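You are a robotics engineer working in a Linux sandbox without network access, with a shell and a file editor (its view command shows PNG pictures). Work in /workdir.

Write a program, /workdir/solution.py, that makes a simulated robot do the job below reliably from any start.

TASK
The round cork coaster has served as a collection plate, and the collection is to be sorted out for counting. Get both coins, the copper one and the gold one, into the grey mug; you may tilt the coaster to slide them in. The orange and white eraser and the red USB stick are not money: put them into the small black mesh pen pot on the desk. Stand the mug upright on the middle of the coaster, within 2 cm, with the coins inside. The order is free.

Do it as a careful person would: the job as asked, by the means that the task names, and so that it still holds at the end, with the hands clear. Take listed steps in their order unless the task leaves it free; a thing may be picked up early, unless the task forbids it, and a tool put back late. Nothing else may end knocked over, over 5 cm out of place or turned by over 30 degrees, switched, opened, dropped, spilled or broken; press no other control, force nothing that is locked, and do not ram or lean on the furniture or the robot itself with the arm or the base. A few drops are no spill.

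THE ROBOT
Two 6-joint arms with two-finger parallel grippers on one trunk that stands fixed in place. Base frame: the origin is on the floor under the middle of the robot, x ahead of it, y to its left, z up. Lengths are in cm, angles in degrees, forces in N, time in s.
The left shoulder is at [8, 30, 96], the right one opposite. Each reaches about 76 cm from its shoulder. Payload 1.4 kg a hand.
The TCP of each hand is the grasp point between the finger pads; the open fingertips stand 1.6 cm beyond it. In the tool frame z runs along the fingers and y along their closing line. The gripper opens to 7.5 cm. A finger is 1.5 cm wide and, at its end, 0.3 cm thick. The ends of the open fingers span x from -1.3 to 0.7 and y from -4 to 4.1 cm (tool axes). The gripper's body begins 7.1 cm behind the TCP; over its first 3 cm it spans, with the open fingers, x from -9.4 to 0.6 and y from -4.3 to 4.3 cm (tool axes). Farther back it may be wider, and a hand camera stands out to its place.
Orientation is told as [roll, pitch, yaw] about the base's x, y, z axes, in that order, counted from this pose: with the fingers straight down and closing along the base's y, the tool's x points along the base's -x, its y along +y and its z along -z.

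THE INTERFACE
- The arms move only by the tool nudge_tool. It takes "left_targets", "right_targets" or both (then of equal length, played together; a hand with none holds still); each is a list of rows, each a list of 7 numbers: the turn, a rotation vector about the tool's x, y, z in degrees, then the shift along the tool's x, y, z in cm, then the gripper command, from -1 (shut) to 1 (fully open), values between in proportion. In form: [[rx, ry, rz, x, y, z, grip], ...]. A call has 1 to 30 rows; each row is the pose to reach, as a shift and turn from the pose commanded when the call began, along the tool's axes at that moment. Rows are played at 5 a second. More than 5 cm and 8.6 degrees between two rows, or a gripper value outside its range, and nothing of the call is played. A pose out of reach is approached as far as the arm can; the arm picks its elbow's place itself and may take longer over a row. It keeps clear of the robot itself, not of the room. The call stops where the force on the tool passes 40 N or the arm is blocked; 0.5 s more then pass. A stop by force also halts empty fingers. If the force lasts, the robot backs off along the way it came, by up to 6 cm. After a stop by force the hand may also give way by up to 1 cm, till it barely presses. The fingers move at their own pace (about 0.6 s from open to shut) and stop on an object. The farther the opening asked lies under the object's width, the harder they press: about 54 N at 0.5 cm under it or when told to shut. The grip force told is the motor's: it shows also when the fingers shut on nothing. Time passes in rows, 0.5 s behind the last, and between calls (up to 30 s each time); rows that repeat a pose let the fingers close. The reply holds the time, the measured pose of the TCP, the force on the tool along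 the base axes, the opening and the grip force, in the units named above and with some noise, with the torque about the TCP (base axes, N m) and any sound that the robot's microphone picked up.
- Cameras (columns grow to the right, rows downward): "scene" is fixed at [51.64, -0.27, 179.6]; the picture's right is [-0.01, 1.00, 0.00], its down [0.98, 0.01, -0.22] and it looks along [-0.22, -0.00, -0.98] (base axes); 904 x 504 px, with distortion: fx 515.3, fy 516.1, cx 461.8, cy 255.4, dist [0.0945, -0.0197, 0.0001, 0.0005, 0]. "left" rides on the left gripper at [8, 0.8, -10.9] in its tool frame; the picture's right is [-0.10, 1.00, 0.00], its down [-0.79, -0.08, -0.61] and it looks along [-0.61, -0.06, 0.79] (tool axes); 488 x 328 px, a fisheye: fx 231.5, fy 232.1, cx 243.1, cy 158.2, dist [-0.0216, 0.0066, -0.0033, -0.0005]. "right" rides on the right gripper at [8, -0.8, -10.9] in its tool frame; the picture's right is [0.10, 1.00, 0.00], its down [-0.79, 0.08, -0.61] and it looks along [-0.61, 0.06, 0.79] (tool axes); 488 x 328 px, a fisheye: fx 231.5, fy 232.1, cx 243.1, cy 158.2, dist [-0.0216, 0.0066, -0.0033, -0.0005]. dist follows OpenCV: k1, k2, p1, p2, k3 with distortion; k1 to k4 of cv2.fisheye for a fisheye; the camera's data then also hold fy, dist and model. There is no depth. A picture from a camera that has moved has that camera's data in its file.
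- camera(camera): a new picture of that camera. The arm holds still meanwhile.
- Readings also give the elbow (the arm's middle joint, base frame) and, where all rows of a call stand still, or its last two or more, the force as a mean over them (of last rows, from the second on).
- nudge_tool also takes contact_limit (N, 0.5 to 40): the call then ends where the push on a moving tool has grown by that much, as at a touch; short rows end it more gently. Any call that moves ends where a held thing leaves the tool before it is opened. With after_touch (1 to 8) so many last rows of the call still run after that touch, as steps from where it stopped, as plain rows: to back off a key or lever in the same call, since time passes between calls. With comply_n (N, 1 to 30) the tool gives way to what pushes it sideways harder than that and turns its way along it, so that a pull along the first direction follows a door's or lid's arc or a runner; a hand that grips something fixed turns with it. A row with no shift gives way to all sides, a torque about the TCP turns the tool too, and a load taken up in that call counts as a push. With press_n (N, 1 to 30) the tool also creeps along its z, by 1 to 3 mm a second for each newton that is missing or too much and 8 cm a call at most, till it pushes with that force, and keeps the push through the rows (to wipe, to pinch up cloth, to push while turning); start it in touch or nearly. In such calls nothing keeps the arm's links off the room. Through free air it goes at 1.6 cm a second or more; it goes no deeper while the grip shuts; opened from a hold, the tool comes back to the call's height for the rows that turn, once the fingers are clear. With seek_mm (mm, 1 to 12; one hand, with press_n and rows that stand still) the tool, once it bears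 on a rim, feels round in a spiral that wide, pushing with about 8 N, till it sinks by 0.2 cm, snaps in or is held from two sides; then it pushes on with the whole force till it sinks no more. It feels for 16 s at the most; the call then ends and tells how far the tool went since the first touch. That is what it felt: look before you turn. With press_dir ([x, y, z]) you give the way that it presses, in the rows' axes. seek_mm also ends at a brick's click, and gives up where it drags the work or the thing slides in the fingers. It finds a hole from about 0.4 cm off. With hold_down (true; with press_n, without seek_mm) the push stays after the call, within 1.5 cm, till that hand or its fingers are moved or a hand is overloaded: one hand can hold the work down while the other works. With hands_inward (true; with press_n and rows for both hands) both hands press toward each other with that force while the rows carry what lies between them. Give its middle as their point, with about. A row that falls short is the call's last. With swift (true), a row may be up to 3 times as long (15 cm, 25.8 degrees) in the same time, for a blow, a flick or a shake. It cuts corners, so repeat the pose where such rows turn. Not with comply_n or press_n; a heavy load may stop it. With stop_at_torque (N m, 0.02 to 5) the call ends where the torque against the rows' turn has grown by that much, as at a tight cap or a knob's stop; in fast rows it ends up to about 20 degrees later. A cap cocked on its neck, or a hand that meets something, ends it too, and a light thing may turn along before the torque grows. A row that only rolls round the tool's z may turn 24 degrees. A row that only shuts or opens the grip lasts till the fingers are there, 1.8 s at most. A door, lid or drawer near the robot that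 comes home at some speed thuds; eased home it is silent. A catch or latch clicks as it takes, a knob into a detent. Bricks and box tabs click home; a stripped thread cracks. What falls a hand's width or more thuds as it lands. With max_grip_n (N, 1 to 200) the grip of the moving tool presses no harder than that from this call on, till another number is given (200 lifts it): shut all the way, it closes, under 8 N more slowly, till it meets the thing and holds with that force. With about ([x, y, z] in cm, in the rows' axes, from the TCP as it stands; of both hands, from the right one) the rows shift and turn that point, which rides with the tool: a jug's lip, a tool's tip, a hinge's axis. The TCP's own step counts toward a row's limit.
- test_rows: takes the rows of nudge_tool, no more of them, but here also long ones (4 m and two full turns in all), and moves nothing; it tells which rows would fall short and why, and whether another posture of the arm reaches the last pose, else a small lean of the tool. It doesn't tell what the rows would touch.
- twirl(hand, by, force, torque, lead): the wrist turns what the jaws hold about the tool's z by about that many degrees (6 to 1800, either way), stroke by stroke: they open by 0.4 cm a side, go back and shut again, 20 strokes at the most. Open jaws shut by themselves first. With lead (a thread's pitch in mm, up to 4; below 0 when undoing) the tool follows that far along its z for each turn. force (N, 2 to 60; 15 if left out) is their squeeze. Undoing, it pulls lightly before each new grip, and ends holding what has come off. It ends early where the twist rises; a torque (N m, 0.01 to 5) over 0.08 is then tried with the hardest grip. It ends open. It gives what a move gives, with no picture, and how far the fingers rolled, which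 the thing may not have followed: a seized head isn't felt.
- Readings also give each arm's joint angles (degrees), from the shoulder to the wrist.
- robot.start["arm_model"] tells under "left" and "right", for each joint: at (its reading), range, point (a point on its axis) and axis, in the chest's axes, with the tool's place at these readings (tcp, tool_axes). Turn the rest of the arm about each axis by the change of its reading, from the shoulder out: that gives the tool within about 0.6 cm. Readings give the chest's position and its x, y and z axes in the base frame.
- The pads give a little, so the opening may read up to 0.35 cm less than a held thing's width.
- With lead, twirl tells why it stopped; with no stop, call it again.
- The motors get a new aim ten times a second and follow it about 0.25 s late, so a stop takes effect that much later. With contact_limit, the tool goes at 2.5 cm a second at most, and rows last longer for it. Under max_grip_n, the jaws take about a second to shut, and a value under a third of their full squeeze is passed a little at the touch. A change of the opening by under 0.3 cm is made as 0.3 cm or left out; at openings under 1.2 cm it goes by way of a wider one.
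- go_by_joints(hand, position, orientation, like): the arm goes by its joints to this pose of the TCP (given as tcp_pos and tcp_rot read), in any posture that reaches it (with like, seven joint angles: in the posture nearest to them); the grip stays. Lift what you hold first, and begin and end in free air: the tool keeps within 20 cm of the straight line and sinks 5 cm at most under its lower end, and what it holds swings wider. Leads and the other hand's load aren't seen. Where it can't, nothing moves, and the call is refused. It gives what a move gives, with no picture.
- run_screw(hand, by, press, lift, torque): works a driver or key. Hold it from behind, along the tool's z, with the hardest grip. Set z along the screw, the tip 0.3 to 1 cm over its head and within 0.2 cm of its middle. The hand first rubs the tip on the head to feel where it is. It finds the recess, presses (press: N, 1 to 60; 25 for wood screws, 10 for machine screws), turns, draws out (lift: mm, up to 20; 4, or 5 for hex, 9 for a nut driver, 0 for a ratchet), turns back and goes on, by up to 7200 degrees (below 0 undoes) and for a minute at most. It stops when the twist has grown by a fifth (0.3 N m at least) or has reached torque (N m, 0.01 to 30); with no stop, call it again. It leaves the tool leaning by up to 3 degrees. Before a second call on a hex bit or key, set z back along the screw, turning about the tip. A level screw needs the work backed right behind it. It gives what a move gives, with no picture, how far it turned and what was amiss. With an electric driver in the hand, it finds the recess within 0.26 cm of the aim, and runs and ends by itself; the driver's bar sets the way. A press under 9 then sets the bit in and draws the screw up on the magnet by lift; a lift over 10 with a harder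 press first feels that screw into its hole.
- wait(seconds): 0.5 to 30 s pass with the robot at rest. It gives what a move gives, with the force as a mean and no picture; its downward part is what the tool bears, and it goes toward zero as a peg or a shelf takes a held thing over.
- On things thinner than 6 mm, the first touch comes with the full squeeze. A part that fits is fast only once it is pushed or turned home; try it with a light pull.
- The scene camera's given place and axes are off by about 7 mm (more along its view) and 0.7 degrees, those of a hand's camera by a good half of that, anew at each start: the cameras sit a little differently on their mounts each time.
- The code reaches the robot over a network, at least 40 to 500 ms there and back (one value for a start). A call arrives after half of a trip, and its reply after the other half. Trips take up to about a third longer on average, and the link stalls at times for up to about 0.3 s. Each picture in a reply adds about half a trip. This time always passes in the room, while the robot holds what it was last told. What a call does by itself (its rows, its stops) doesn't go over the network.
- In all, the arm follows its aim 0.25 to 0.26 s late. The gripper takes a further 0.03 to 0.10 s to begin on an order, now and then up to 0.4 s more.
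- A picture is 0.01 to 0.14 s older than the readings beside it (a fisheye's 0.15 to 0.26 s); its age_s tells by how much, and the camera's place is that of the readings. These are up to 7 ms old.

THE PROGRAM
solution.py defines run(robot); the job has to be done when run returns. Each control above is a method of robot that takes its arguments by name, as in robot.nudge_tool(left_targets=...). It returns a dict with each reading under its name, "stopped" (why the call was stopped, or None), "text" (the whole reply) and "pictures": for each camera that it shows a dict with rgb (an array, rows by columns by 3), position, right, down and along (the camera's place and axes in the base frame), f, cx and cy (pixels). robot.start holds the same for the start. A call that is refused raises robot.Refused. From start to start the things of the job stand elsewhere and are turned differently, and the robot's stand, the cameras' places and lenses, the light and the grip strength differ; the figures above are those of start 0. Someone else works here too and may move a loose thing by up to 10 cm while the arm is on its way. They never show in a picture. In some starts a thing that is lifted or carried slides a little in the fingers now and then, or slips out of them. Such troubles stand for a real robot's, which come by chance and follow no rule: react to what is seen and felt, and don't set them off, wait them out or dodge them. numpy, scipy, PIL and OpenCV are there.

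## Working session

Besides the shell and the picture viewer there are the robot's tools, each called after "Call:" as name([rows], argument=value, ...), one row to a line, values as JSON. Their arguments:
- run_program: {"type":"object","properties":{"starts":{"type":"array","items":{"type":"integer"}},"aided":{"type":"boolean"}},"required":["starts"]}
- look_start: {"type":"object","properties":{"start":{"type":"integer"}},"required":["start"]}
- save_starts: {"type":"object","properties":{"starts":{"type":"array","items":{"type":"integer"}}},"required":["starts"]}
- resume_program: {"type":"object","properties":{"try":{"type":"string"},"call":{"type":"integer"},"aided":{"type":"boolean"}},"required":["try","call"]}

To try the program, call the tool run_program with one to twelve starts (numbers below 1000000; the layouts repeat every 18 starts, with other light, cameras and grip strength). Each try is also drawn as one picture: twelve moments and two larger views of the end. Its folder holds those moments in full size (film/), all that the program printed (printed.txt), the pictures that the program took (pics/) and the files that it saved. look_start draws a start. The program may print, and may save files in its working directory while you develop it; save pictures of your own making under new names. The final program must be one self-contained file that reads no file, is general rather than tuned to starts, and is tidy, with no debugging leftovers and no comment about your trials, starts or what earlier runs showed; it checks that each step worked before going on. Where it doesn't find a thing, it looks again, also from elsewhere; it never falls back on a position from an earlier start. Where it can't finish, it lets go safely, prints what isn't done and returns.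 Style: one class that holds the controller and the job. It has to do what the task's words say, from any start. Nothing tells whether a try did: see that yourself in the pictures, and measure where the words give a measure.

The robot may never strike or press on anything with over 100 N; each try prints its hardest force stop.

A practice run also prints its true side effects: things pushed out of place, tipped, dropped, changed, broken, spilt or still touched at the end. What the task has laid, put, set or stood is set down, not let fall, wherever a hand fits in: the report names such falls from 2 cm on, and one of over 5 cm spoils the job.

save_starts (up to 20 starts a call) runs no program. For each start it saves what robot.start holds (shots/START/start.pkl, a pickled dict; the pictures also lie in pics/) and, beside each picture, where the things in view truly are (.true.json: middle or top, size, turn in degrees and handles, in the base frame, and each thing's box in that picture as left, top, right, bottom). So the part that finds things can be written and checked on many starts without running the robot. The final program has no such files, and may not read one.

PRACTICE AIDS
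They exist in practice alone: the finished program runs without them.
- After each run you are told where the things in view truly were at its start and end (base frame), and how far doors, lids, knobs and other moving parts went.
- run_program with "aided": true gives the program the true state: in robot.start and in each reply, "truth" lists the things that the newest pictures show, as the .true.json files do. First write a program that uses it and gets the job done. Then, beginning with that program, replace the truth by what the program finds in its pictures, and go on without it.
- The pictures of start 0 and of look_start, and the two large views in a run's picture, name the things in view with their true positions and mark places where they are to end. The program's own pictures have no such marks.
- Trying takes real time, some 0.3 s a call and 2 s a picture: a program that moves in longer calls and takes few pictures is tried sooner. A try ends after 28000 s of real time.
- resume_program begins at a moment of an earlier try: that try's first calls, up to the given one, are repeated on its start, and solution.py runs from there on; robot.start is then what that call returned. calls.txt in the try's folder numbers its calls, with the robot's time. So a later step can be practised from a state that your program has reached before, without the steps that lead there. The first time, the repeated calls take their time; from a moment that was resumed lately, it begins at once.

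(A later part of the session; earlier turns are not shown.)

Call:
run_program(starts=[98,100,101,102,103,105,106,107,118])

```text
start 98: the program ran to its end; ended at 329 s after 241 calls; force stops 0; side effects: none; picture: runs/031_start98/film.png
truly, at the start (base frame, cm): coin middle [33.9, 0.1, 75.7], turned 8.0 degrees; mug middle [46.5, -8.5, 79.7], turned -45.0 degrees; coin middle [37.8, 0.6, 75.7], turned 8.0 degrees; eraser middle [60.7, -7.1, 75.6], turned 46.0 degrees; pen pot middle [61.9, -30.1, 79.9], turned -97.0 degrees; red usb stick middle [49.4, -19.1, 75.4], turned 143.0 degrees; coaster top [35.8, 0.8, 75.6], turned 8.0 degrees; buckle watch strap middle [42.8, 24.1, 75.2], turned to 0.9 degrees (shut -20.0, open 75.0); blue phone middle [33.0, 33.7, 75.4], turned 56.0 degrees; smart watch middle [46.7, 20.5, 75.5], turned 47.0 degrees; long watch strap middle [51.4, 16.1, 75.2], turned to 0.8 degrees (shut -20.0, open 75.0); pen middle [48.3, 12.9, 75.5], turned -43.0 degrees; control key middle [60.5, 18.5, 77.6], slid to -0.0 (shut 0.0, open 0.4); charging stand middle [62.4, 38.2, 81.7], turned -34.0 degrees; shift key middle [62.6, 19.1, 77.6], slid to -0.0 (shut 0.0, open 0.4); caps lock key middle [63.7, 20.7, 77.7], slid to -0.0 (shut 0.0, open 0.4)
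truly, at the end (base frame, cm): coin middle [36.1, 0.4, 76.4], turned -9.0 degrees; mug middle [37.1, -1.6, 80.3], turned -62.0 degrees; coin middle [36.4, -0.1, 76.6], turned 37.0 degrees; eraser middle [61.3, -30.7, 76.0], turned 179.0 degrees; pen pot middle [61.5, -30.2, 79.9], turned -97.0 degrees; red usb stick middle [60.4, -28.2, 76.9], turned 122.0 degrees; coaster top [35.9, 0.8, 75.6], turned 7.0 degrees; buckle watch strap middle [42.8, 24.1, 75.2], turned to 0.9 degrees (shut -20.0, open 75.0); blue phone middle [33.0, 33.7, 75.4], turned 56.0 degrees; smart watch middle [46.7, 20.5, 75.5], turned 47.0 degrees; phone charging disc middle [59.5, 39.0, 88.1], turned to -0.0 degrees (shut 0.0, open 73.0); long watch strap middle [51.4, 16.1, 75.2], turned to 0.8 degrees (shut -20.0, open 75.0); pen middle [48.3, 12.9, 75.5], turned -43.0 degrees; control key middle [60.5, 18.5, 77.6], slid to -0.0 (shut 0.0, open 0.4); charging stand middle [62.4, 38.2, 81.7], turned -34.0 degrees; shift key middle [62.6, 19.1, 77.6], slid to -0.0 (shut 0.0, open 0.4)
truly, parts that move: buckle watch strap turns from -20 (shut) to 75 (open) degrees: 0.9 at the start, 0.9 to 0.9 on the way, 0.9 at the end; long watch strap turns from -20 (shut) to 75 (open) degrees: 0.8 at the start, 0.8 to 0.8 on the way, 0.8 at the end; control key slides from 0 (shut) to 4 (open) mm: -0 at the start, -0 to -0 on the way, -0 at the end; shift key slides from 0 (shut) to 4 (open) mm: -0 at the start, -0 to -0 on the way, -0 at the end; caps lock key slides from 0 (shut) to 4 (open) mm: -0 at the start, -0 to -0 on the way, -0 at the end; phone charging disc turns from 0 (shut) to 73 (open) degrees: -0 at the start, -0 to -0 on the way, -0 at the end; earbud case lid turns from 0 (shut)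 to 105 (open) degrees: -0 at the start, -0 to -0 on the way, -0 at the end; system key slides from 0 (shut) to 4 (open) mm: -0 at the start, -0 to -0 on the way, -0 at the end
The job is done.
calls 241, clock 328, cpu 15

start 100: the program ran to its end; ended at 256 s after 210 calls; force stops 0; side effects: none; picture: runs/031_start100/film.png
truly, at the start (base frame, cm): coin middle [26.6, 14.0, 75.7], turned 6.0 degrees; mug middle [43.3, -1.4, 79.7], turned -45.0 degrees; coin middle [30.6, 14.4, 75.7], turned 6.0 degrees; eraser middle [60.3, -3.6, 75.6], turned 135.0 degrees; pen pot middle [53.2, -21.8, 79.9], turned 125.0 degrees; red usb stick middle [45.9, -15.6, 75.4], turned 143.0 degrees; coaster top [28.6, 14.7, 75.6], turned 6.0 degrees; buckle watch strap middle [39.2, 27.7, 75.2], turned to 0.9 degrees (shut -20.0, open 75.0); smart watch middle [43.1, 24.0, 75.5], turned 47.0 degrees; blue phone middle [29.5, 37.3, 75.4], turned 56.0 degrees; long watch strap middle [47.9, 19.6, 75.2], turned to 0.8 degrees (shut -20.0, open 75.0); pen middle [44.8, 16.5, 75.5], turned -43.0 degrees; phone charging disc middle [56.0, 42.6, 88.1], turned to -0.0 degrees (shut 0.0, open 73.0); control key middle [57.0, 22.0, 77.6], slid to -0.0 (shut 0.0, open 0.4); coaster middle [28.6, 14.7, 75.3], turned 6.0 degrees; shift key middle [59.1, 22.6, 77.6], slid to -0.0 (shut 0.0, open 0.4)
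truly, at the end (base frame, cm): coin middle [27.1, 15.3, 76.6], turned 121.0 degrees; mug middle [29.3, 13.3, 80.3], turned -47.0 degrees; coin middle [28.0, 15.1, 76.4], turned 5.0 degrees; eraser middle [60.8, -24.5, 78.5], turned 99.0 degrees; pen pot middle [59.7, -26.5, 79.9], turned 125.0 degrees; red usb stick middle [60.2, -28.3, 77.6], turned 65.0 degrees; coaster top [28.4, 14.2, 75.6], turned 6.0 degrees; buckle watch strap middle [39.2, 27.7, 75.2], turned to 0.9 degrees (shut -20.0, open 75.0); smart watch middle [43.1, 24.0, 75.5], turned 47.0 degrees; blue phone middle [29.5, 37.3, 75.4], turned 56.0 degrees; long watch strap middle [47.9, 19.6, 75.2], turned to 0.8 degrees (shut -20.0, open 75.0); pen middle [44.8, 16.5, 75.5], turned -43.0 degrees; phone charging disc middle [56.0, 42.6, 88.1], turned to -0.0 degrees (shut 0.0, open 73.0); control key middle [57.0, 22.0, 77.6], slid to -0.0 (shut 0.0, open 0.4); shift key middle [59.1, 22.6, 77.6], slid to -0.0 (shut 0.0, open 0.4); coaster middle [28.4, 14.2, 75.3], turned 6.0 degrees
truly, parts that move: buckle watch strap turns from -20 (shut) to 75 (open) degrees: 0.9 at the start, 0.9 to 0.9 on the way, 0.9 at the end; long watch strap turns from -20 (shut) to 75 (open) degrees: 0.8 at the start, 0.8 to 0.8 on the way, 0.8 at the end; phone charging disc turns from 0 (shut) to 73 (open) degrees: -0 at the start, -0 to -0 on the way, -0 at the end; control key slides from 0 (shut) to 4 (open) mm: -0 at the start, -0 to -0 on the way, -0 at the end; shift key slides from 0 (shut) to 4 (open) mm: -0 at the start, -0 to -0 on the way, -0 at the end; earbud case lid turns from 0 (shut) to 105 (open) degrees: -0 at the start, -0 to -0 on the way, -0 at the end; alt key slides from 0 (shut) to 4 (open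) mm: -0 at the start, -0 to -0 on the way, -0 at the end; system key slides from 0 (shut) to 4 (open) mm: -0 at the start, -0 to -0 on the way, -0 at the end
The job is done.
calls 210, clock 256, cpu 13

start 101: the program ran to its end; ended at 251 s after 217 calls; force stops 0; side effects: none; picture: runs/031_start101/film.png
truly, at the start (base frame, cm): coin middle [25.2, 25.8, 75.7], turned -124.0 degrees; mug middle [37.8, 7.1, 79.7], turned -45.0 degrees; coin middle [23.0, 22.4, 75.7], turned -124.0 degrees; eraser middle [52.7, 2.5, 75.6], turned 159.0 degrees; pen pot middle [56.7, -11.3, 79.9], turned 162.0 degrees; red usb stick middle [42.4, -12.0, 75.4], turned 143.0 degrees; coaster top [24.5, 23.8, 75.6], turned -124.0 degrees; smart watch middle [39.6, 27.6, 75.5], turned 47.0 degrees; buckle watch strap middle [35.7, 31.2, 75.2], turned to 0.9 degrees (shut -20.0, open 75.0); long watch strap middle [44.3, 23.2, 75.2], turned to 0.8 degrees (shut -20.0, open 75.0); pen middle [41.2, 20.0, 75.5], turned -43.0 degrees; control key middle [53.5, 25.5, 77.6], slid to -0.0 (shut 0.0, open 0.4); shift key middle [55.5, 26.1, 77.6], slid to -0.0 (shut 0.0, open 0.4); system key middle [55.1, 23.8, 77.6], slid to -0.0 (shut 0.0, open 0.4); caps lock key middle [56.6, 27.8, 77.7], slid to -0.0 (shut 0.0, open 0.4); phone charging disc middle [52.4, 46.1, 88.1], turned to -0.0 degrees (shut 0.0, open 73.0)
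truly, at the end (base frame, cm): coin middle [24.0, 24.3, 76.4], turned -173.0 degrees; mug middle [25.6, 23.4, 80.3], turned -54.0 degrees; coin middle [23.9, 25.0, 76.6], turned -127.0 degrees; eraser middle [56.3, -11.8, 76.0], turned -26.0 degrees; pen pot middle [56.6, -11.2, 79.9], turned 162.0 degrees; red usb stick middle [57.8, -10.1, 75.8], turned -125.0 degrees; smart watch middle [39.6, 27.6, 75.5], turned 47.0 degrees; buckle watch strap middle [35.7, 31.2, 75.2], turned to 0.9 degrees (shut -20.0, open 75.0); long watch strap middle [44.3, 23.2, 75.2], turned to 0.8 degrees (shut -20.0, open 75.0); pen middle [41.2, 20.0, 75.5], turned -43.0 degrees; control key middle [53.5, 25.5, 77.6], slid to -0.0 (shut 0.0, open 0.4); shift key middle [55.5, 26.1, 77.6], slid to -0.0 (shut 0.0, open 0.4); system key middle [55.1, 23.8, 77.6], slid to -0.0 (shut 0.0, open 0.4); caps lock key middle [56.6, 27.8, 77.7], slid to -0.0 (shut 0.0, open 0.4); phone charging disc middle [52.4, 46.1, 88.1], turned to -0.0 degrees (shut 0.0, open 73.0); tab key middle [57.8, 29.2, 77.8], slid to -0.0 (shut 0.0, open 0.4)
truly, parts that move: buckle watch strap turns from -20 (shut) to 75 (open) degrees: 0.9 at the start, 0.9 to 0.9 on the way, 0.9 at the end; long watch strap turns from -20 (shut) to 75 (open) degrees: 0.8 at the start, 0.8 to 0.8 on the way, 0.8 at the end; control key slides from 0 (shut) to 4 (open) mm: -0 at the start, -0 to -0 on the way, -0 at the end; shift key slides from 0 (shut) to 4 (open) mm: -0 at the start, -0 to -0 on the way, -0 at the end; system key slides from 0 (shut) to 4 (open) mm: -0 at the start, -0 to -0 on the way, -0 at the end; caps lock key slides from 0 (shut) to 4 (open) mm: -0 at the start, -0 to -0 on the way, -0 at the end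; phone charging disc turns from 0 (shut) to 73 (open) degrees: -0 at the start, -0 to -0 on the way, -0 at the end; earbud case lid turns from 0 (shut) to 105 (open) degrees: -0 at the start, -0 to -0 on the way, -0 at the end
The job is done.
calls 217, clock 251, cpu 13

start 102: the program ran to its end; ended at 337 s after 242 calls; force stops 0; side effects: none; picture: runs/031_start102/film.png
truly, at the start (base frame, cm): coin middle [35.2, 5.6, 75.7], turned 141.0 degrees; mug middle [47.6, 0.4, 79.7], turned -45.0 degrees; coin middle [32.1, 8.2, 75.7], turned 141.0 degrees; eraser middle [51.8, -10.2, 75.6], turned 94.0 degrees; pen pot middle [61.4, -14.4, 79.9], turned -51.0 degrees; red usb stick middle [42.4, -12.0, 75.4], turned 143.0 degrees; coaster top [33.4, 6.5, 75.6], turned 141.0 degrees; smart watch middle [39.6, 27.6, 75.5], turned 47.0 degrees; buckle watch strap middle [35.7, 31.2, 75.2], turned to 0.9 degrees (shut -20.0, open 75.0); long watch strap middle [44.3, 23.2, 75.2], turned to 0.8 degrees (shut -20.0, open 75.0); pen middle [41.2, 20.0, 75.5], turned -43.0 degrees; control key middle [53.5, 25.5, 77.6], slid to -0.0 (shut 0.0, open 0.4); shift key middle [55.5, 26.1, 77.6], slid to -0.0 (shut 0.0, open 0.4); system key middle [55.1, 23.8, 77.6], slid to -0.0 (shut 0.0, open 0.4); caps lock key middle [56.6, 27.8, 77.7], slid to -0.0 (shut 0.0, open 0.4); phone charging disc middle [52.4, 46.1, 88.1], turned to -0.0 degrees (shut 0.0, open 73.0)
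truly, at the end (base frame, cm): coin middle [32.7, 7.0, 76.6], turned -163.0 degrees; mug middle [34.0, 5.1, 80.3], turned -58.0 degrees; coin middle [31.9, 6.9, 76.4], turned 33.0 degrees; eraser middle [62.0, -14.3, 76.0], turned 81.0 degrees; pen pot middle [61.7, -14.2, 79.9], turned -51.0 degrees; red usb stick middle [61.5, -15.2, 77.0], turned -5.0 degrees; coaster top [32.4, 6.9, 75.6], turned 142.0 degrees; smart watch middle [39.6, 27.6, 75.5], turned 47.0 degrees; buckle watch strap middle [35.7, 31.2, 75.2], turned to 0.9 degrees (shut -20.0, open 75.0); long watch strap middle [44.3, 23.2, 75.2], turned to 0.8 degrees (shut -20.0, open 75.0); pen middle [41.2, 20.0, 75.5], turned -43.0 degrees; control key middle [53.5, 25.5, 77.6], slid to -0.0 (shut 0.0, open 0.4); shift key middle [55.5, 26.1, 77.6], slid to -0.0 (shut 0.0, open 0.4); system key middle [55.1, 23.8, 77.6], slid to -0.0 (shut 0.0, open 0.4); caps lock key middle [56.6, 27.8, 77.7], slid to -0.0 (shut 0.0, open 0.4); phone charging disc middle [52.4, 46.1, 88.1], turned to -0.0 degrees (shut 0.0, open 73.0)
truly, parts that move: buckle watch strap turns from -20 (shut) to 75 (open) degrees: 0.9 at the start, 0.9 to 0.9 on the way, 0.9 at the end; long watch strap turns from -20 (shut) to 75 (open) degrees: 0.8 at the start, 0.8 to 0.8 on the way, 0.8 at the end; control key slides from 0 (shut) to 4 (open) mm: -0 at the start, -0 to -0 on the way, -0 at the end; shift key slides from 0 (shut) to 4 (open) mm: -0 at the start, -0 to -0 on the way, -0 at the end; system key slides from 0 (shut) to 4 (open) mm: -0 at the start, -0 to -0 on the way, -0 at the end; caps lock key slides from 0 (shut) to 4 (open) mm: -0 at the start, -0 to -0 on the way, -0 at the end; phone charging disc turns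 from 0 (shut) to 73 (open) degrees: -0 at the start, -0 to -0 on the way, -0 at the end; earbud case lid turns from 0 (shut) to 105 (open) degrees: -0 at the start, -0 to -0 on the way, -0 at the end
The job is done.
calls 242, clock 336, cpu 15

start 103: the program ran to its end; ended at 259 s after 223 calls; force stops 0; side effects: none; picture: runs/031_start103/film.png
truly, at the start (base frame, cm): coin middle [27.7, 11.9, 75.7], turned -172.0 degrees; mug middle [36.9, -5.5, 79.7], turned -45.0 degrees; coin middle [23.8, 11.3, 75.7], turned -172.0 degrees; eraser middle [51.9, 0.6, 75.6], turned 110.0 degrees; pen pot middle [61.4, -12.7, 79.9], turned -133.0 degrees; red usb stick middle [45.9, -15.6, 75.4], turned 143.0 degrees; coaster top [25.8, 11.1, 75.6], turned -172.0 degrees; buckle watch strap middle [39.2, 27.7, 75.2], turned to 0.9 degrees (shut -20.0, open 75.0); smart watch middle [43.1, 24.0, 75.5], turned 47.0 degrees; blue phone middle [29.5, 37.3, 75.4], turned 56.0 degrees; long watch strap middle [47.9, 19.6, 75.2], turned to 0.8 degrees (shut -20.0, open 75.0); pen middle [44.8, 16.5, 75.5], turned -43.0 degrees; phone charging disc middle [56.0, 42.6, 88.1], turned to -0.0 degrees (shut 0.0, open 73.0); control key middle [57.0, 22.0, 77.6], slid to -0.0 (shut 0.0, open 0.4); shift key middle [59.1, 22.6, 77.6], slid to -0.0 (shut 0.0, open 0.4); caps lock key middle [60.1, 24.2, 77.7], slid to -0.0 (shut 0.0, open 0.4)
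truly, at the end (base frame, cm): coin middle [24.9, 11.3, 76.4], turned -165.0 degrees; mug middle [26.3, 10.1, 80.3], turned -45.0 degrees; coin middle [24.9, 11.9, 76.6], turned -105.0 degrees; eraser middle [61.6, -12.8, 76.5], turned -147.0 degrees; pen pot middle [61.4, -12.7, 79.9], turned -133.0 degrees; red usb stick middle [61.0, -11.0, 76.3], turned 98.0 degrees; coaster top [25.6, 10.8, 75.6], turned -172.0 degrees; buckle watch strap middle [39.2, 27.7, 75.2], turned to 0.9 degrees (shut -20.0, open 75.0); smart watch middle [43.1, 24.0, 75.5], turned 47.0 degrees; blue phone middle [29.5, 37.3, 75.4], turned 56.0 degrees; long watch strap middle [47.9, 19.6, 75.2], turned to 0.8 degrees (shut -20.0, open 75.0); pen middle [44.8, 16.5, 75.5], turned -43.0 degrees; phone charging disc middle [56.0, 42.6, 88.1], turned to -0.0 degrees (shut 0.0, open 73.0); control key middle [57.0, 22.0, 77.6], slid to -0.0 (shut 0.0, open 0.4); shift key middle [59.1, 22.6, 77.6], slid to -0.0 (shut 0.0, open 0.4); caps lock key middle [60.1, 24.2, 77.7], slid to -0.0 (shut 0.0, open 0.4)
truly, parts that move: buckle watch strap turns from -20 (shut) to 75 (open) degrees: 0.9 at the start, 0.9 to 0.9 on the way, 0.9 at the end; long watch strap turns from -20 (shut) to 75 (open) degrees: 0.8 at the start, 0.8 to 0.8 on the way, 0.8 at the end; phone charging disc turns from 0 (shut) to 73 (open) degrees: -0 at the start, -0 to -0 on the way, -0 at the end; control key slides from 0 (shut) to 4 (open) mm: -0 at the start, -0 to -0 on the way, -0 at the end; shift key slides from 0 (shut) to 4 (open) mm: -0 at the start, -0 to -0 on the way, -0 at the end; caps lock key slides from 0 (shut) to 4 (open) mm: -0 at the start, -0 to -0 on the way, -0 at the end; earbud case lid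 turns from 0 (shut) to 105 (open) degrees: -0 at the start, -0 to -0 on the way, -0 at the end; alt key slides from 0 (shut) to 4 (open) mm: -0 at the start, -0 to -0 on the way, -0 at the end
The job is done.
calls 223, clock 258, cpu 13

start 105: the program ran to its end; ended at 298 s after 239 calls; force stops 0; side effects: none; picture: runs/031_start105/film.png
truly, at the start (base frame, cm): coin middle [26.1, -2.0, 75.7], turned -50.0 degrees; mug middle [39.9, 0.5, 79.7], turned -45.0 degrees; coin middle [28.7, -5.0, 75.7], turned -50.0 degrees; eraser middle [52.0, -6.4, 75.6], turned -89.0 degrees; pen pot middle [53.2, -24.5, 79.9], turned 95.0 degrees; red usb stick middle [42.4, -19.1, 75.4], turned 143.0 degrees; coaster top [27.8, -3.2, 75.6], turned -50.0 degrees; buckle watch strap middle [35.7, 24.1, 75.2], turned to 0.9 degrees (shut -20.0, open 75.0); smart watch middle [39.6, 20.5, 75.5], turned 47.0 degrees; long watch strap middle [44.3, 16.1, 75.2], turned to 0.8 degrees (shut -20.0, open 75.0); blue phone middle [26.0, 33.7, 75.4], turned 56.0 degrees; control key middle [53.5, 18.5, 77.6], slid to -0.0 (shut 0.0, open 0.4); pen middle [41.2, 12.9, 75.5], turned -43.0 degrees; charging stand middle [55.3, 38.2, 81.7], turned -34.0 degrees; shift key middle [55.5, 19.1, 77.6], slid to -0.0 (shut 0.0, open 0.4); caps lock key middle [56.6, 20.7, 77.7], slid to -0.0 (shut 0.0, open 0.4)
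truly, at the end (base frame, cm): coin middle [28.1, -4.2, 76.4], turned -36.0 degrees; mug middle [28.6, -4.7, 80.3], turned -45.0 degrees; coin middle [25.7, -2.9, 76.4], turned 166.0 degrees; eraser middle [52.7, -24.6, 76.5], turned -8.0 degrees; pen pot middle [52.9, -24.8, 79.9], turned 95.0 degrees; red usb stick middle [54.1, -23.6, 76.3], turned 82.0 degrees; coaster top [27.7, -3.1, 75.6], turned -49.0 degrees; buckle watch strap middle [35.7, 24.1, 75.2], turned to 0.9 degrees (shut -20.0, open 75.0); phone charging disc middle [52.4, 39.0, 88.1], turned to -0.0 degrees (shut 0.0, open 73.0); smart watch middle [39.6, 20.5, 75.5], turned 47.0 degrees; long watch strap middle [44.3, 16.1, 75.2], turned to 0.8 degrees (shut -20.0, open 75.0); blue phone middle [26.0, 33.7, 75.4], turned 56.0 degrees; control key middle [53.5, 18.5, 77.6], slid to -0.0 (shut 0.0, open 0.4); pen middle [41.2, 12.9, 75.5], turned -43.0 degrees; charging stand middle [55.3, 38.2, 81.7], turned -34.0 degrees; shift key middle [55.5, 19.1, 77.6], slid to -0.0 (shut 0.0, open 0.4)
truly, parts that move: buckle watch strap turns from -20 (shut) to 75 (open) degrees: 0.9 at the start, 0.9 to 0.9 on the way, 0.9 at the end; long watch strap turns from -20 (shut) to 75 (open) degrees: 0.8 at the start, 0.8 to 0.8 on the way, 0.8 at the end; control key slides from 0 (shut) to 4 (open) mm: -0 at the start, -0 to -0 on the way, -0 at the end; shift key slides from 0 (shut) to 4 (open) mm: -0 at the start, -0 to -0 on the way, -0 at the end; caps lock key slides from 0 (shut) to 4 (open) mm: -0 at the start, -0 to -0 on the way, -0 at the end; phone charging disc turns from 0 (shut) to 73 (open) degrees: -0 at the start, -0 to -0 on the way, -0 at the end; earbud case lid turns from 0 (shut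) to 105 (open) degrees: -0 at the start, -0 to -0 on the way, -0 at the end; system key slides from 0 (shut) to 4 (open) mm: -0 at the start, -0 to -0 on the way, -0 at the end
The job is done.
calls 239, clock 297, cpu 15

start 106: the program ran to its end; ended at 279 s after 231 calls; force stops 0; side effects: none; picture: runs/031_start106/film.png
truly, at the start (base frame, cm): coin middle [26.9, 8.5, 75.7], turned 106.0 degrees; mug middle [39.1, -3.6, 79.7], turned -45.0 degrees; coin middle [25.7, 12.3, 75.7], turned 106.0 degrees; eraser middle [54.3, -7.2, 75.6], turned -52.0 degrees; pen pot middle [57.3, -18.8, 79.9], turned -88.0 degrees; red usb stick middle [42.4, -19.1, 75.4], turned 143.0 degrees; coaster top [25.8, 10.3, 75.6], turned 106.0 degrees; buckle watch strap middle [35.7, 24.1, 75.2], turned to 0.9 degrees (shut -20.0, open 75.0); smart watch middle [39.6, 20.5, 75.5], turned 47.0 degrees; blue phone middle [26.0, 33.7, 75.4], turned 56.0 degrees; long watch strap middle [44.3, 16.1, 75.2], turned to 0.8 degrees (shut -20.0, open 75.0); control key middle [53.5, 18.5, 77.6], slid to -0.0 (shut 0.0, open 0.4); pen middle [41.2, 12.9, 75.5], turned -43.0 degrees; charging stand middle [55.3, 38.2, 81.7], turned -34.0 degrees; shift key middle [55.5, 19.1, 77.6], slid to -0.0 (shut 0.0, open 0.4); caps lock key middle [56.6, 20.7, 77.7], slid to -0.0 (shut 0.0, open 0.4)
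truly, at the end (base frame, cm): coin middle [24.5, 10.1, 76.6], turned 126.0 degrees; mug middle [26.6, 9.1, 80.3], turned -44.0 degrees; coin middle [25.2, 10.5, 76.4], turned 110.0 degrees; eraser middle [54.8, -24.9, 76.0], turned -178.0 degrees; pen pot middle [54.7, -25.2, 79.9], turned -88.0 degrees; red usb stick middle [54.1, -24.2, 77.0], turned -80.0 degrees; coaster top [26.0, 10.0, 75.6], turned 106.0 degrees; buckle watch strap middle [35.7, 24.1, 75.2], turned to 0.9 degrees (shut -20.0, open 75.0); smart watch middle [39.6, 20.5, 75.5], turned 47.0 degrees; blue phone middle [26.0, 33.7, 75.4], turned 56.0 degrees; long watch strap middle [44.3, 16.1, 75.2], turned to 0.8 degrees (shut -20.0, open 75.0); control key middle [53.5, 18.5, 77.6], slid to -0.0 (shut 0.0, open 0.4); pen middle [41.2, 12.9, 75.5], turned -43.0 degrees; charging stand middle [55.3, 38.2, 81.7], turned -34.0 degrees; shift key middle [55.5, 19.1, 77.6], slid to -0.0 (shut 0.0, open 0.4); caps lock key middle [56.6, 20.7, 77.7], slid to -0.0 (shut 0.0, open 0.4)
truly, parts that move: buckle watch strap turns from -20 (shut) to 75 (open) degrees: 0.9 at the start, 0.9 to 0.9 on the way, 0.9 at the end; long watch strap turns from -20 (shut) to 75 (open) degrees: 0.8 at the start, 0.8 to 0.8 on the way, 0.8 at the end; control key slides from 0 (shut) to 4 (open) mm: -0 at the start, -0 to -0 on the way, -0 at the end; shift key slides from 0 (shut) to 4 (open) mm: -0 at the start, -0 to -0 on the way, -0 at the end; caps lock key slides from 0 (shut) to 4 (open) mm: -0 at the start, -0 to -0 on the way, -0 at the end; earbud case lid turns from 0 (shut) to 105 (open) degrees: -0 at the start, -0 to -0 on the way, -0 at the end; phone charging disc turns from 0 (shut) to 73 (open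) degrees: -0 at the start, -0 to -0 on the way, -0 at the end; system key slides from 0 (shut) to 4 (open) mm: -0 at the start, -0 to -0 on the way, -0 at the end
Setback: the right hand doesn't see the pen pot.
The job is done.
calls 231, clock 278, cpu 14

start 107: the program ran to its end; ended at 334 s after 250 calls; force stops 0; side effects: none; picture: runs/031_start107/film.png
truly, at the start (base frame, cm): coin middle [33.3, 18.9, 75.7], turned -148.0 degrees; mug middle [40.2, -3.4, 79.7], turned -45.0 degrees; coin middle [29.9, 16.8, 75.7], turned -148.0 degrees; eraser middle [61.2, -6.7, 75.6], turned -45.0 degrees; pen pot middle [62.9, -21.8, 79.9], turned 176.0 degrees; red usb stick middle [49.4, -19.1, 75.4], turned 143.0 degrees; coaster top [31.8, 17.4, 75.6], turned -148.0 degrees; buckle watch strap middle [42.8, 24.1, 75.2], turned to 0.9 degrees (shut -20.0, open 75.0); blue phone middle [33.0, 33.7, 75.4], turned 56.0 degrees; smart watch middle [46.7, 20.5, 75.5], turned 47.0 degrees; coaster middle [31.8, 17.4, 75.3], turned -148.0 degrees; phone charging disc middle [59.5, 39.0, 88.1], turned to -0.0 degrees (shut 0.0, open 73.0); long watch strap middle [51.4, 16.1, 75.2], turned to 0.8 degrees (shut -20.0, open 75.0); pen middle [48.3, 12.9, 75.5], turned -43.0 degrees; control key middle [60.5, 18.5, 77.6], slid to -0.0 (shut 0.0, open 0.4); charging stand middle [62.4, 38.2, 81.7], turned -34.0 degrees
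truly, at the end (base frame, cm): coin middle [30.5, 18.1, 76.6], turned -167.0 degrees; mug middle [31.8, 16.5, 80.3], turned -54.0 degrees; coin middle [30.5, 18.3, 76.4], turned -151.0 degrees; eraser middle [62.1, -21.6, 76.0], turned 86.0 degrees; pen pot middle [62.9, -21.7, 79.9], turned 176.0 degrees; red usb stick middle [62.7, -22.3, 77.0], turned -180.0 degrees; coaster top [30.9, 17.5, 75.6], turned -154.0 degrees; buckle watch strap middle [42.8, 24.1, 75.2], turned to 0.9 degrees (shut -20.0, open 75.0); blue phone middle [33.0, 33.7, 75.4], turned 56.0 degrees; smart watch middle [46.7, 20.5, 75.5], turned 47.0 degrees; coaster middle [30.9, 17.5, 75.3], turned -154.0 degrees; phone charging disc middle [59.5, 39.0, 88.1], turned to -0.0 degrees (shut 0.0, open 73.0); long watch strap middle [51.4, 16.1, 75.2], turned to 0.8 degrees (shut -20.0, open 75.0); pen middle [48.3, 12.9, 75.5], turned -43.0 degrees; control key middle [60.5, 18.5, 77.6], slid to -0.0 (shut 0.0, open 0.4); charging stand middle [62.4, 38.2, 81.7], turned -34.0 degrees
truly, parts that move: buckle watch strap turns from -20 (shut) to 75 (open) degrees: 0.9 at the start, 0.9 to 0.9 on the way, 0.9 at the end; phone charging disc turns from 0 (shut) to 73 (open) degrees: -0 at the start, -0 to -0 on the way, -0 at the end; long watch strap turns from -20 (shut) to 75 (open) degrees: 0.8 at the start, 0.8 to 0.8 on the way, 0.8 at the end; control key slides from 0 (shut) to 4 (open) mm: -0 at the start, -0 to -0 on the way, -0 at the end; earbud case lid turns from 0 (shut) to 105 (open) degrees: -0 at the start, -0 to -0 on the way, -0 at the end; system key slides from 0 (shut) to 4 (open) mm: -0 at the start, -0 to -0 on the way, -0 at the end; shift key slides from 0 (shut) to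 4 (open) mm: -0 at the start, -0 to -0 on the way, -0 at the end; second alt key slides from 0 (shut) to 4 (open) mm: -0 at the start, -0 to -0 on the way, -0 at the end
The job is done.
calls 250, clock 332, cpu 15

start 118: the program ran to its end; ended at 358 s after 262 calls; force stops 0; side effects: none; picture: runs/031_start118/film.png
truly, at the start (base frame, cm): coin middle [26.6, 14.0, 75.7], turned 6.0 degrees; mug middle [43.3, -1.4, 79.7], turned -45.0 degrees; coin middle [30.6, 14.4, 75.7], turned 6.0 degrees; eraser middle [60.3, -3.6, 75.6], turned 135.0 degrees; pen pot middle [53.2, -21.8, 79.9], turned 125.0 degrees; red usb stick middle [45.9, -15.6, 75.4], turned 143.0 degrees; coaster top [28.6, 14.7, 75.6], turned 6.0 degrees; buckle watch strap middle [39.2, 27.7, 75.2], turned to 0.9 degrees (shut -20.0, open 75.0); smart watch middle [43.1, 24.0, 75.5], turned 47.0 degrees; blue phone middle [29.5, 37.3, 75.4], turned 56.0 degrees; long watch strap middle [47.9, 19.6, 75.2], turned to 0.8 degrees (shut -20.0, open 75.0); pen middle [44.8, 16.5, 75.5], turned -43.0 degrees; phone charging disc middle [56.0, 42.6, 88.1], turned to -0.0 degrees (shut 0.0, open 73.0); control key middle [57.0, 22.0, 77.6], slid to -0.0 (shut 0.0, open 0.4); coaster middle [28.6, 14.7, 75.3], turned 6.0 degrees; shift key middle [59.1, 22.6, 77.6], slid to -0.0 (shut 0.0, open 0.4)
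truly, at the end (base frame, cm): coin middle [27.6, 15.0, 76.6], turned 1.0 degrees; mug middle [28.7, 13.4, 80.3], turned -51.0 degrees; eraser middle [52.8, -22.0, 76.0], turned -34.0 degrees; pen pot middle [53.1, -21.7, 79.9], turned 125.0 degrees; red usb stick middle [54.0, -20.6, 76.7], turned -125.0 degrees; coaster top [27.9, 14.5, 75.6], turned 3.0 degrees; buckle watch strap middle [39.2, 27.7, 75.2], turned to 0.9 degrees (shut -20.0, open 75.0); smart watch middle [43.1, 24.0, 75.5], turned 47.0 degrees; blue phone middle [29.5, 37.3, 75.4], turned 56.0 degrees; long watch strap middle [47.9, 19.6, 75.2], turned to 0.8 degrees (shut -20.0, open 75.0); pen middle [44.8, 16.5, 75.5], turned -43.0 degrees; phone charging disc middle [56.0, 42.6, 88.1], turned to -0.0 degrees (shut 0.0, open 73.0); control key middle [57.0, 22.0, 77.6], slid to -0.0 (shut 0.0, open 0.4); shift key middle [59.1, 22.6, 77.6], slid to -0.0 (shut 0.0, open 0.4); coaster middle [27.9, 14.5, 75.3], turned 3.0 degrees; caps lock key middle [60.1, 24.2, 77.7], slid to -0.0 (shut 0.0, open 0.4)
truly, parts that move: buckle watch strap turns from -20 (shut) to 75 (open) degrees: 0.9 at the start, 0.9 to 0.9 on the way, 0.9 at the end; long watch strap turns from -20 (shut) to 75 (open) degrees: 0.8 at the start, 0.8 to 0.8 on the way, 0.8 at the end; phone charging disc turns from 0 (shut) to 73 (open) degrees: -0 at the start, -0 to -0 on the way, -0 at the end; control key slides from 0 (shut) to 4 (open) mm: -0 at the start, -0 to -0 on the way, -0 at the end; shift key slides from 0 (shut) to 4 (open) mm: -0 at the start, -0 to -0 on the way, -0 at the end; earbud case lid turns from 0 (shut) to 105 (open) degrees: -0 at the start, -0 to -0 on the way, -0 at the end; alt key slides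 from 0 (shut) to 4 (open) mm: -0 at the start, -0 to -0 on the way, -0 at the end; system key slides from 0 (shut) to 4 (open) mm: -0 at the start, -0 to -0 on the way, -0 at the end
Setback: the right hand doesn't see the eraser.
The job is done.
calls 262, clock 357, cpu 17
```

```bash
cd /workdir; for s in 98 102; do echo == $s; grep -n 'place_mug\|set_down\|held_rim\|!!!\|spot <scene> mug\|spot <scene> coaster\|spot <right> coaster\|spot <left> coaster\|spot <right> mug\|spot <left> mug' runs/031_start$s/log.txt | awk '/place_mug/{f=1} f' | cut -c1-170 | head -40; done
```

```text
== 98
170:[ 89   122]  place_mug 
179:[ 93   131]    spot <right> mug => True [46.2,-6.8,84.5] 310.00 sh[1.1,0.1,-0.7] [(mug, 0.94), (share, 0.89, [0.8, -0.2, -0.1])]
197:[107   145]    held_rim <right> => [45.1,-6.3,84.5]  [(mug, 0.92), (share, 0.52, [1.3, 0.1, -0.5])]
199:[110   148]    held_rim <right> => [45.2,-6.4,84.5]  [(mug, 0.93), (share, 0.57, [1.5, 0.2, -0.4])]
201:[113   152]    held_rim <right> => [45.2,-6.4,84.5]  [(mug, 0.96), (share, 0.54, [1.4, 0.3, -0.4])]
204:[117   156]   held_rim <right> => [45.2,-6.4,84.5]  [(mug, 0.93), (share, 0.56, [1.3, 0.3, -0.4])]
205:[117   156]   spot <right> coaster => True [37.2,1.0,75.6]  sh[1.3,-0.1,-0.6] [(coaster, 0.78), (share, 0.46, [0.1, 0.0, 0.1])]
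208:[119   158]   set_down right 3.00
219:[124   167]  place_mug 
226:[127   173]    spot <scene> mug 12 True => True [37.6,1.1,85.1] 310.00 [(mug, 0.91)]
234:[133   182]     spot <left> mug => True [37.6,1.1,85.1] 310.00 sh[1.1,1.3,-0.5] [(mug, 1.02), (share, 0.87, [-0.4, 2.3, -0.5])]
242:[137   186]    spot <left> mug => True [37.6,1.1,85.1] 310.00 sh[1.1,1.3,-0.7] [(mug, 1.03), (share, 0.82, [0.3, 0.3, -0.2])]
260:[151   201]   held_rim <left> => [36.7,1.5,85.1]  [(mug, 1.07), (share, 0.56, [0.5, -0.4, -0.1])]
263:[153   203]   set_down left 3.00
274:[158   212]  place_mug 
281:[161   216]    spot <scene> mug 12 True => True [37.2,0.5,85.1] 300.00 [(mug, 0.92)]
432:[240   328]  place_mug 
== 102
187:[103   142]  place_mug 
196:[107   150]    spot <left> mug => True [47.0,0.6,84.5] 320.00 sh[0.6,-0.7,-0.5] [(mug, 0.91), (share, 0.79, [-0.6, 1.1, -0.1])]
215:[122   166]    held_rim <left> => [46.1,0.9,84.5]  [(mug, 1.05), (share, 0.54, [0.8, -0.0, -0.2])]
217:[125   169]    held_rim <left> => [46.1,0.9,84.5]  [(mug, 0.99), (share, 0.49, [0.7, 0.1, -0.3])]
220:[129   174]   held_rim <left> => [46.0,0.9,84.5]  [(mug, 1.08), (share, 0.49, [0.9, -0.2, -0.3])]
221:[129   174]   spot <left> coaster => True [34.2,5.4,75.6]  sh[0.8,-0.6,-0.5] [(coaster, 0.75), (share, 0.42, [0.1, 0.0, 0.0])]
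224:[131   176]   set_down left 3.00
234:[135   184]  place_mug 
242:[139   189]    spot <scene> mug 12 True => True [34.5,4.8,85.1] 310.00 [(mug, 0.91)]
248:[142   195]    spot <left> mug => True [34.5,4.8,85.1] 310.00 sh[0.7,-0.6,-0.5] [(mug, 0.94), (share, 0.82, [-0.4, 0.3, -0.0])]
265:[155   209]   held_rim <left> => [33.8,5.2,85.1]  [(mug, 0.98), (share, 0.56, [0.6, -0.3, -0.0])]
268:[157   212]   set_down left 3.00
278:[161   219]  place_mug 
285:[164   223]    spot <scene> mug 12 True => True [33.8,5.7,85.1] 300.00 [(mug, 0.9)]
286:[164   223]    spot <scene> coaster 12 True => True [33.2,6.0,75.6]  [(coaster, 0.93)]
435:[241   336]  place_mug 
```

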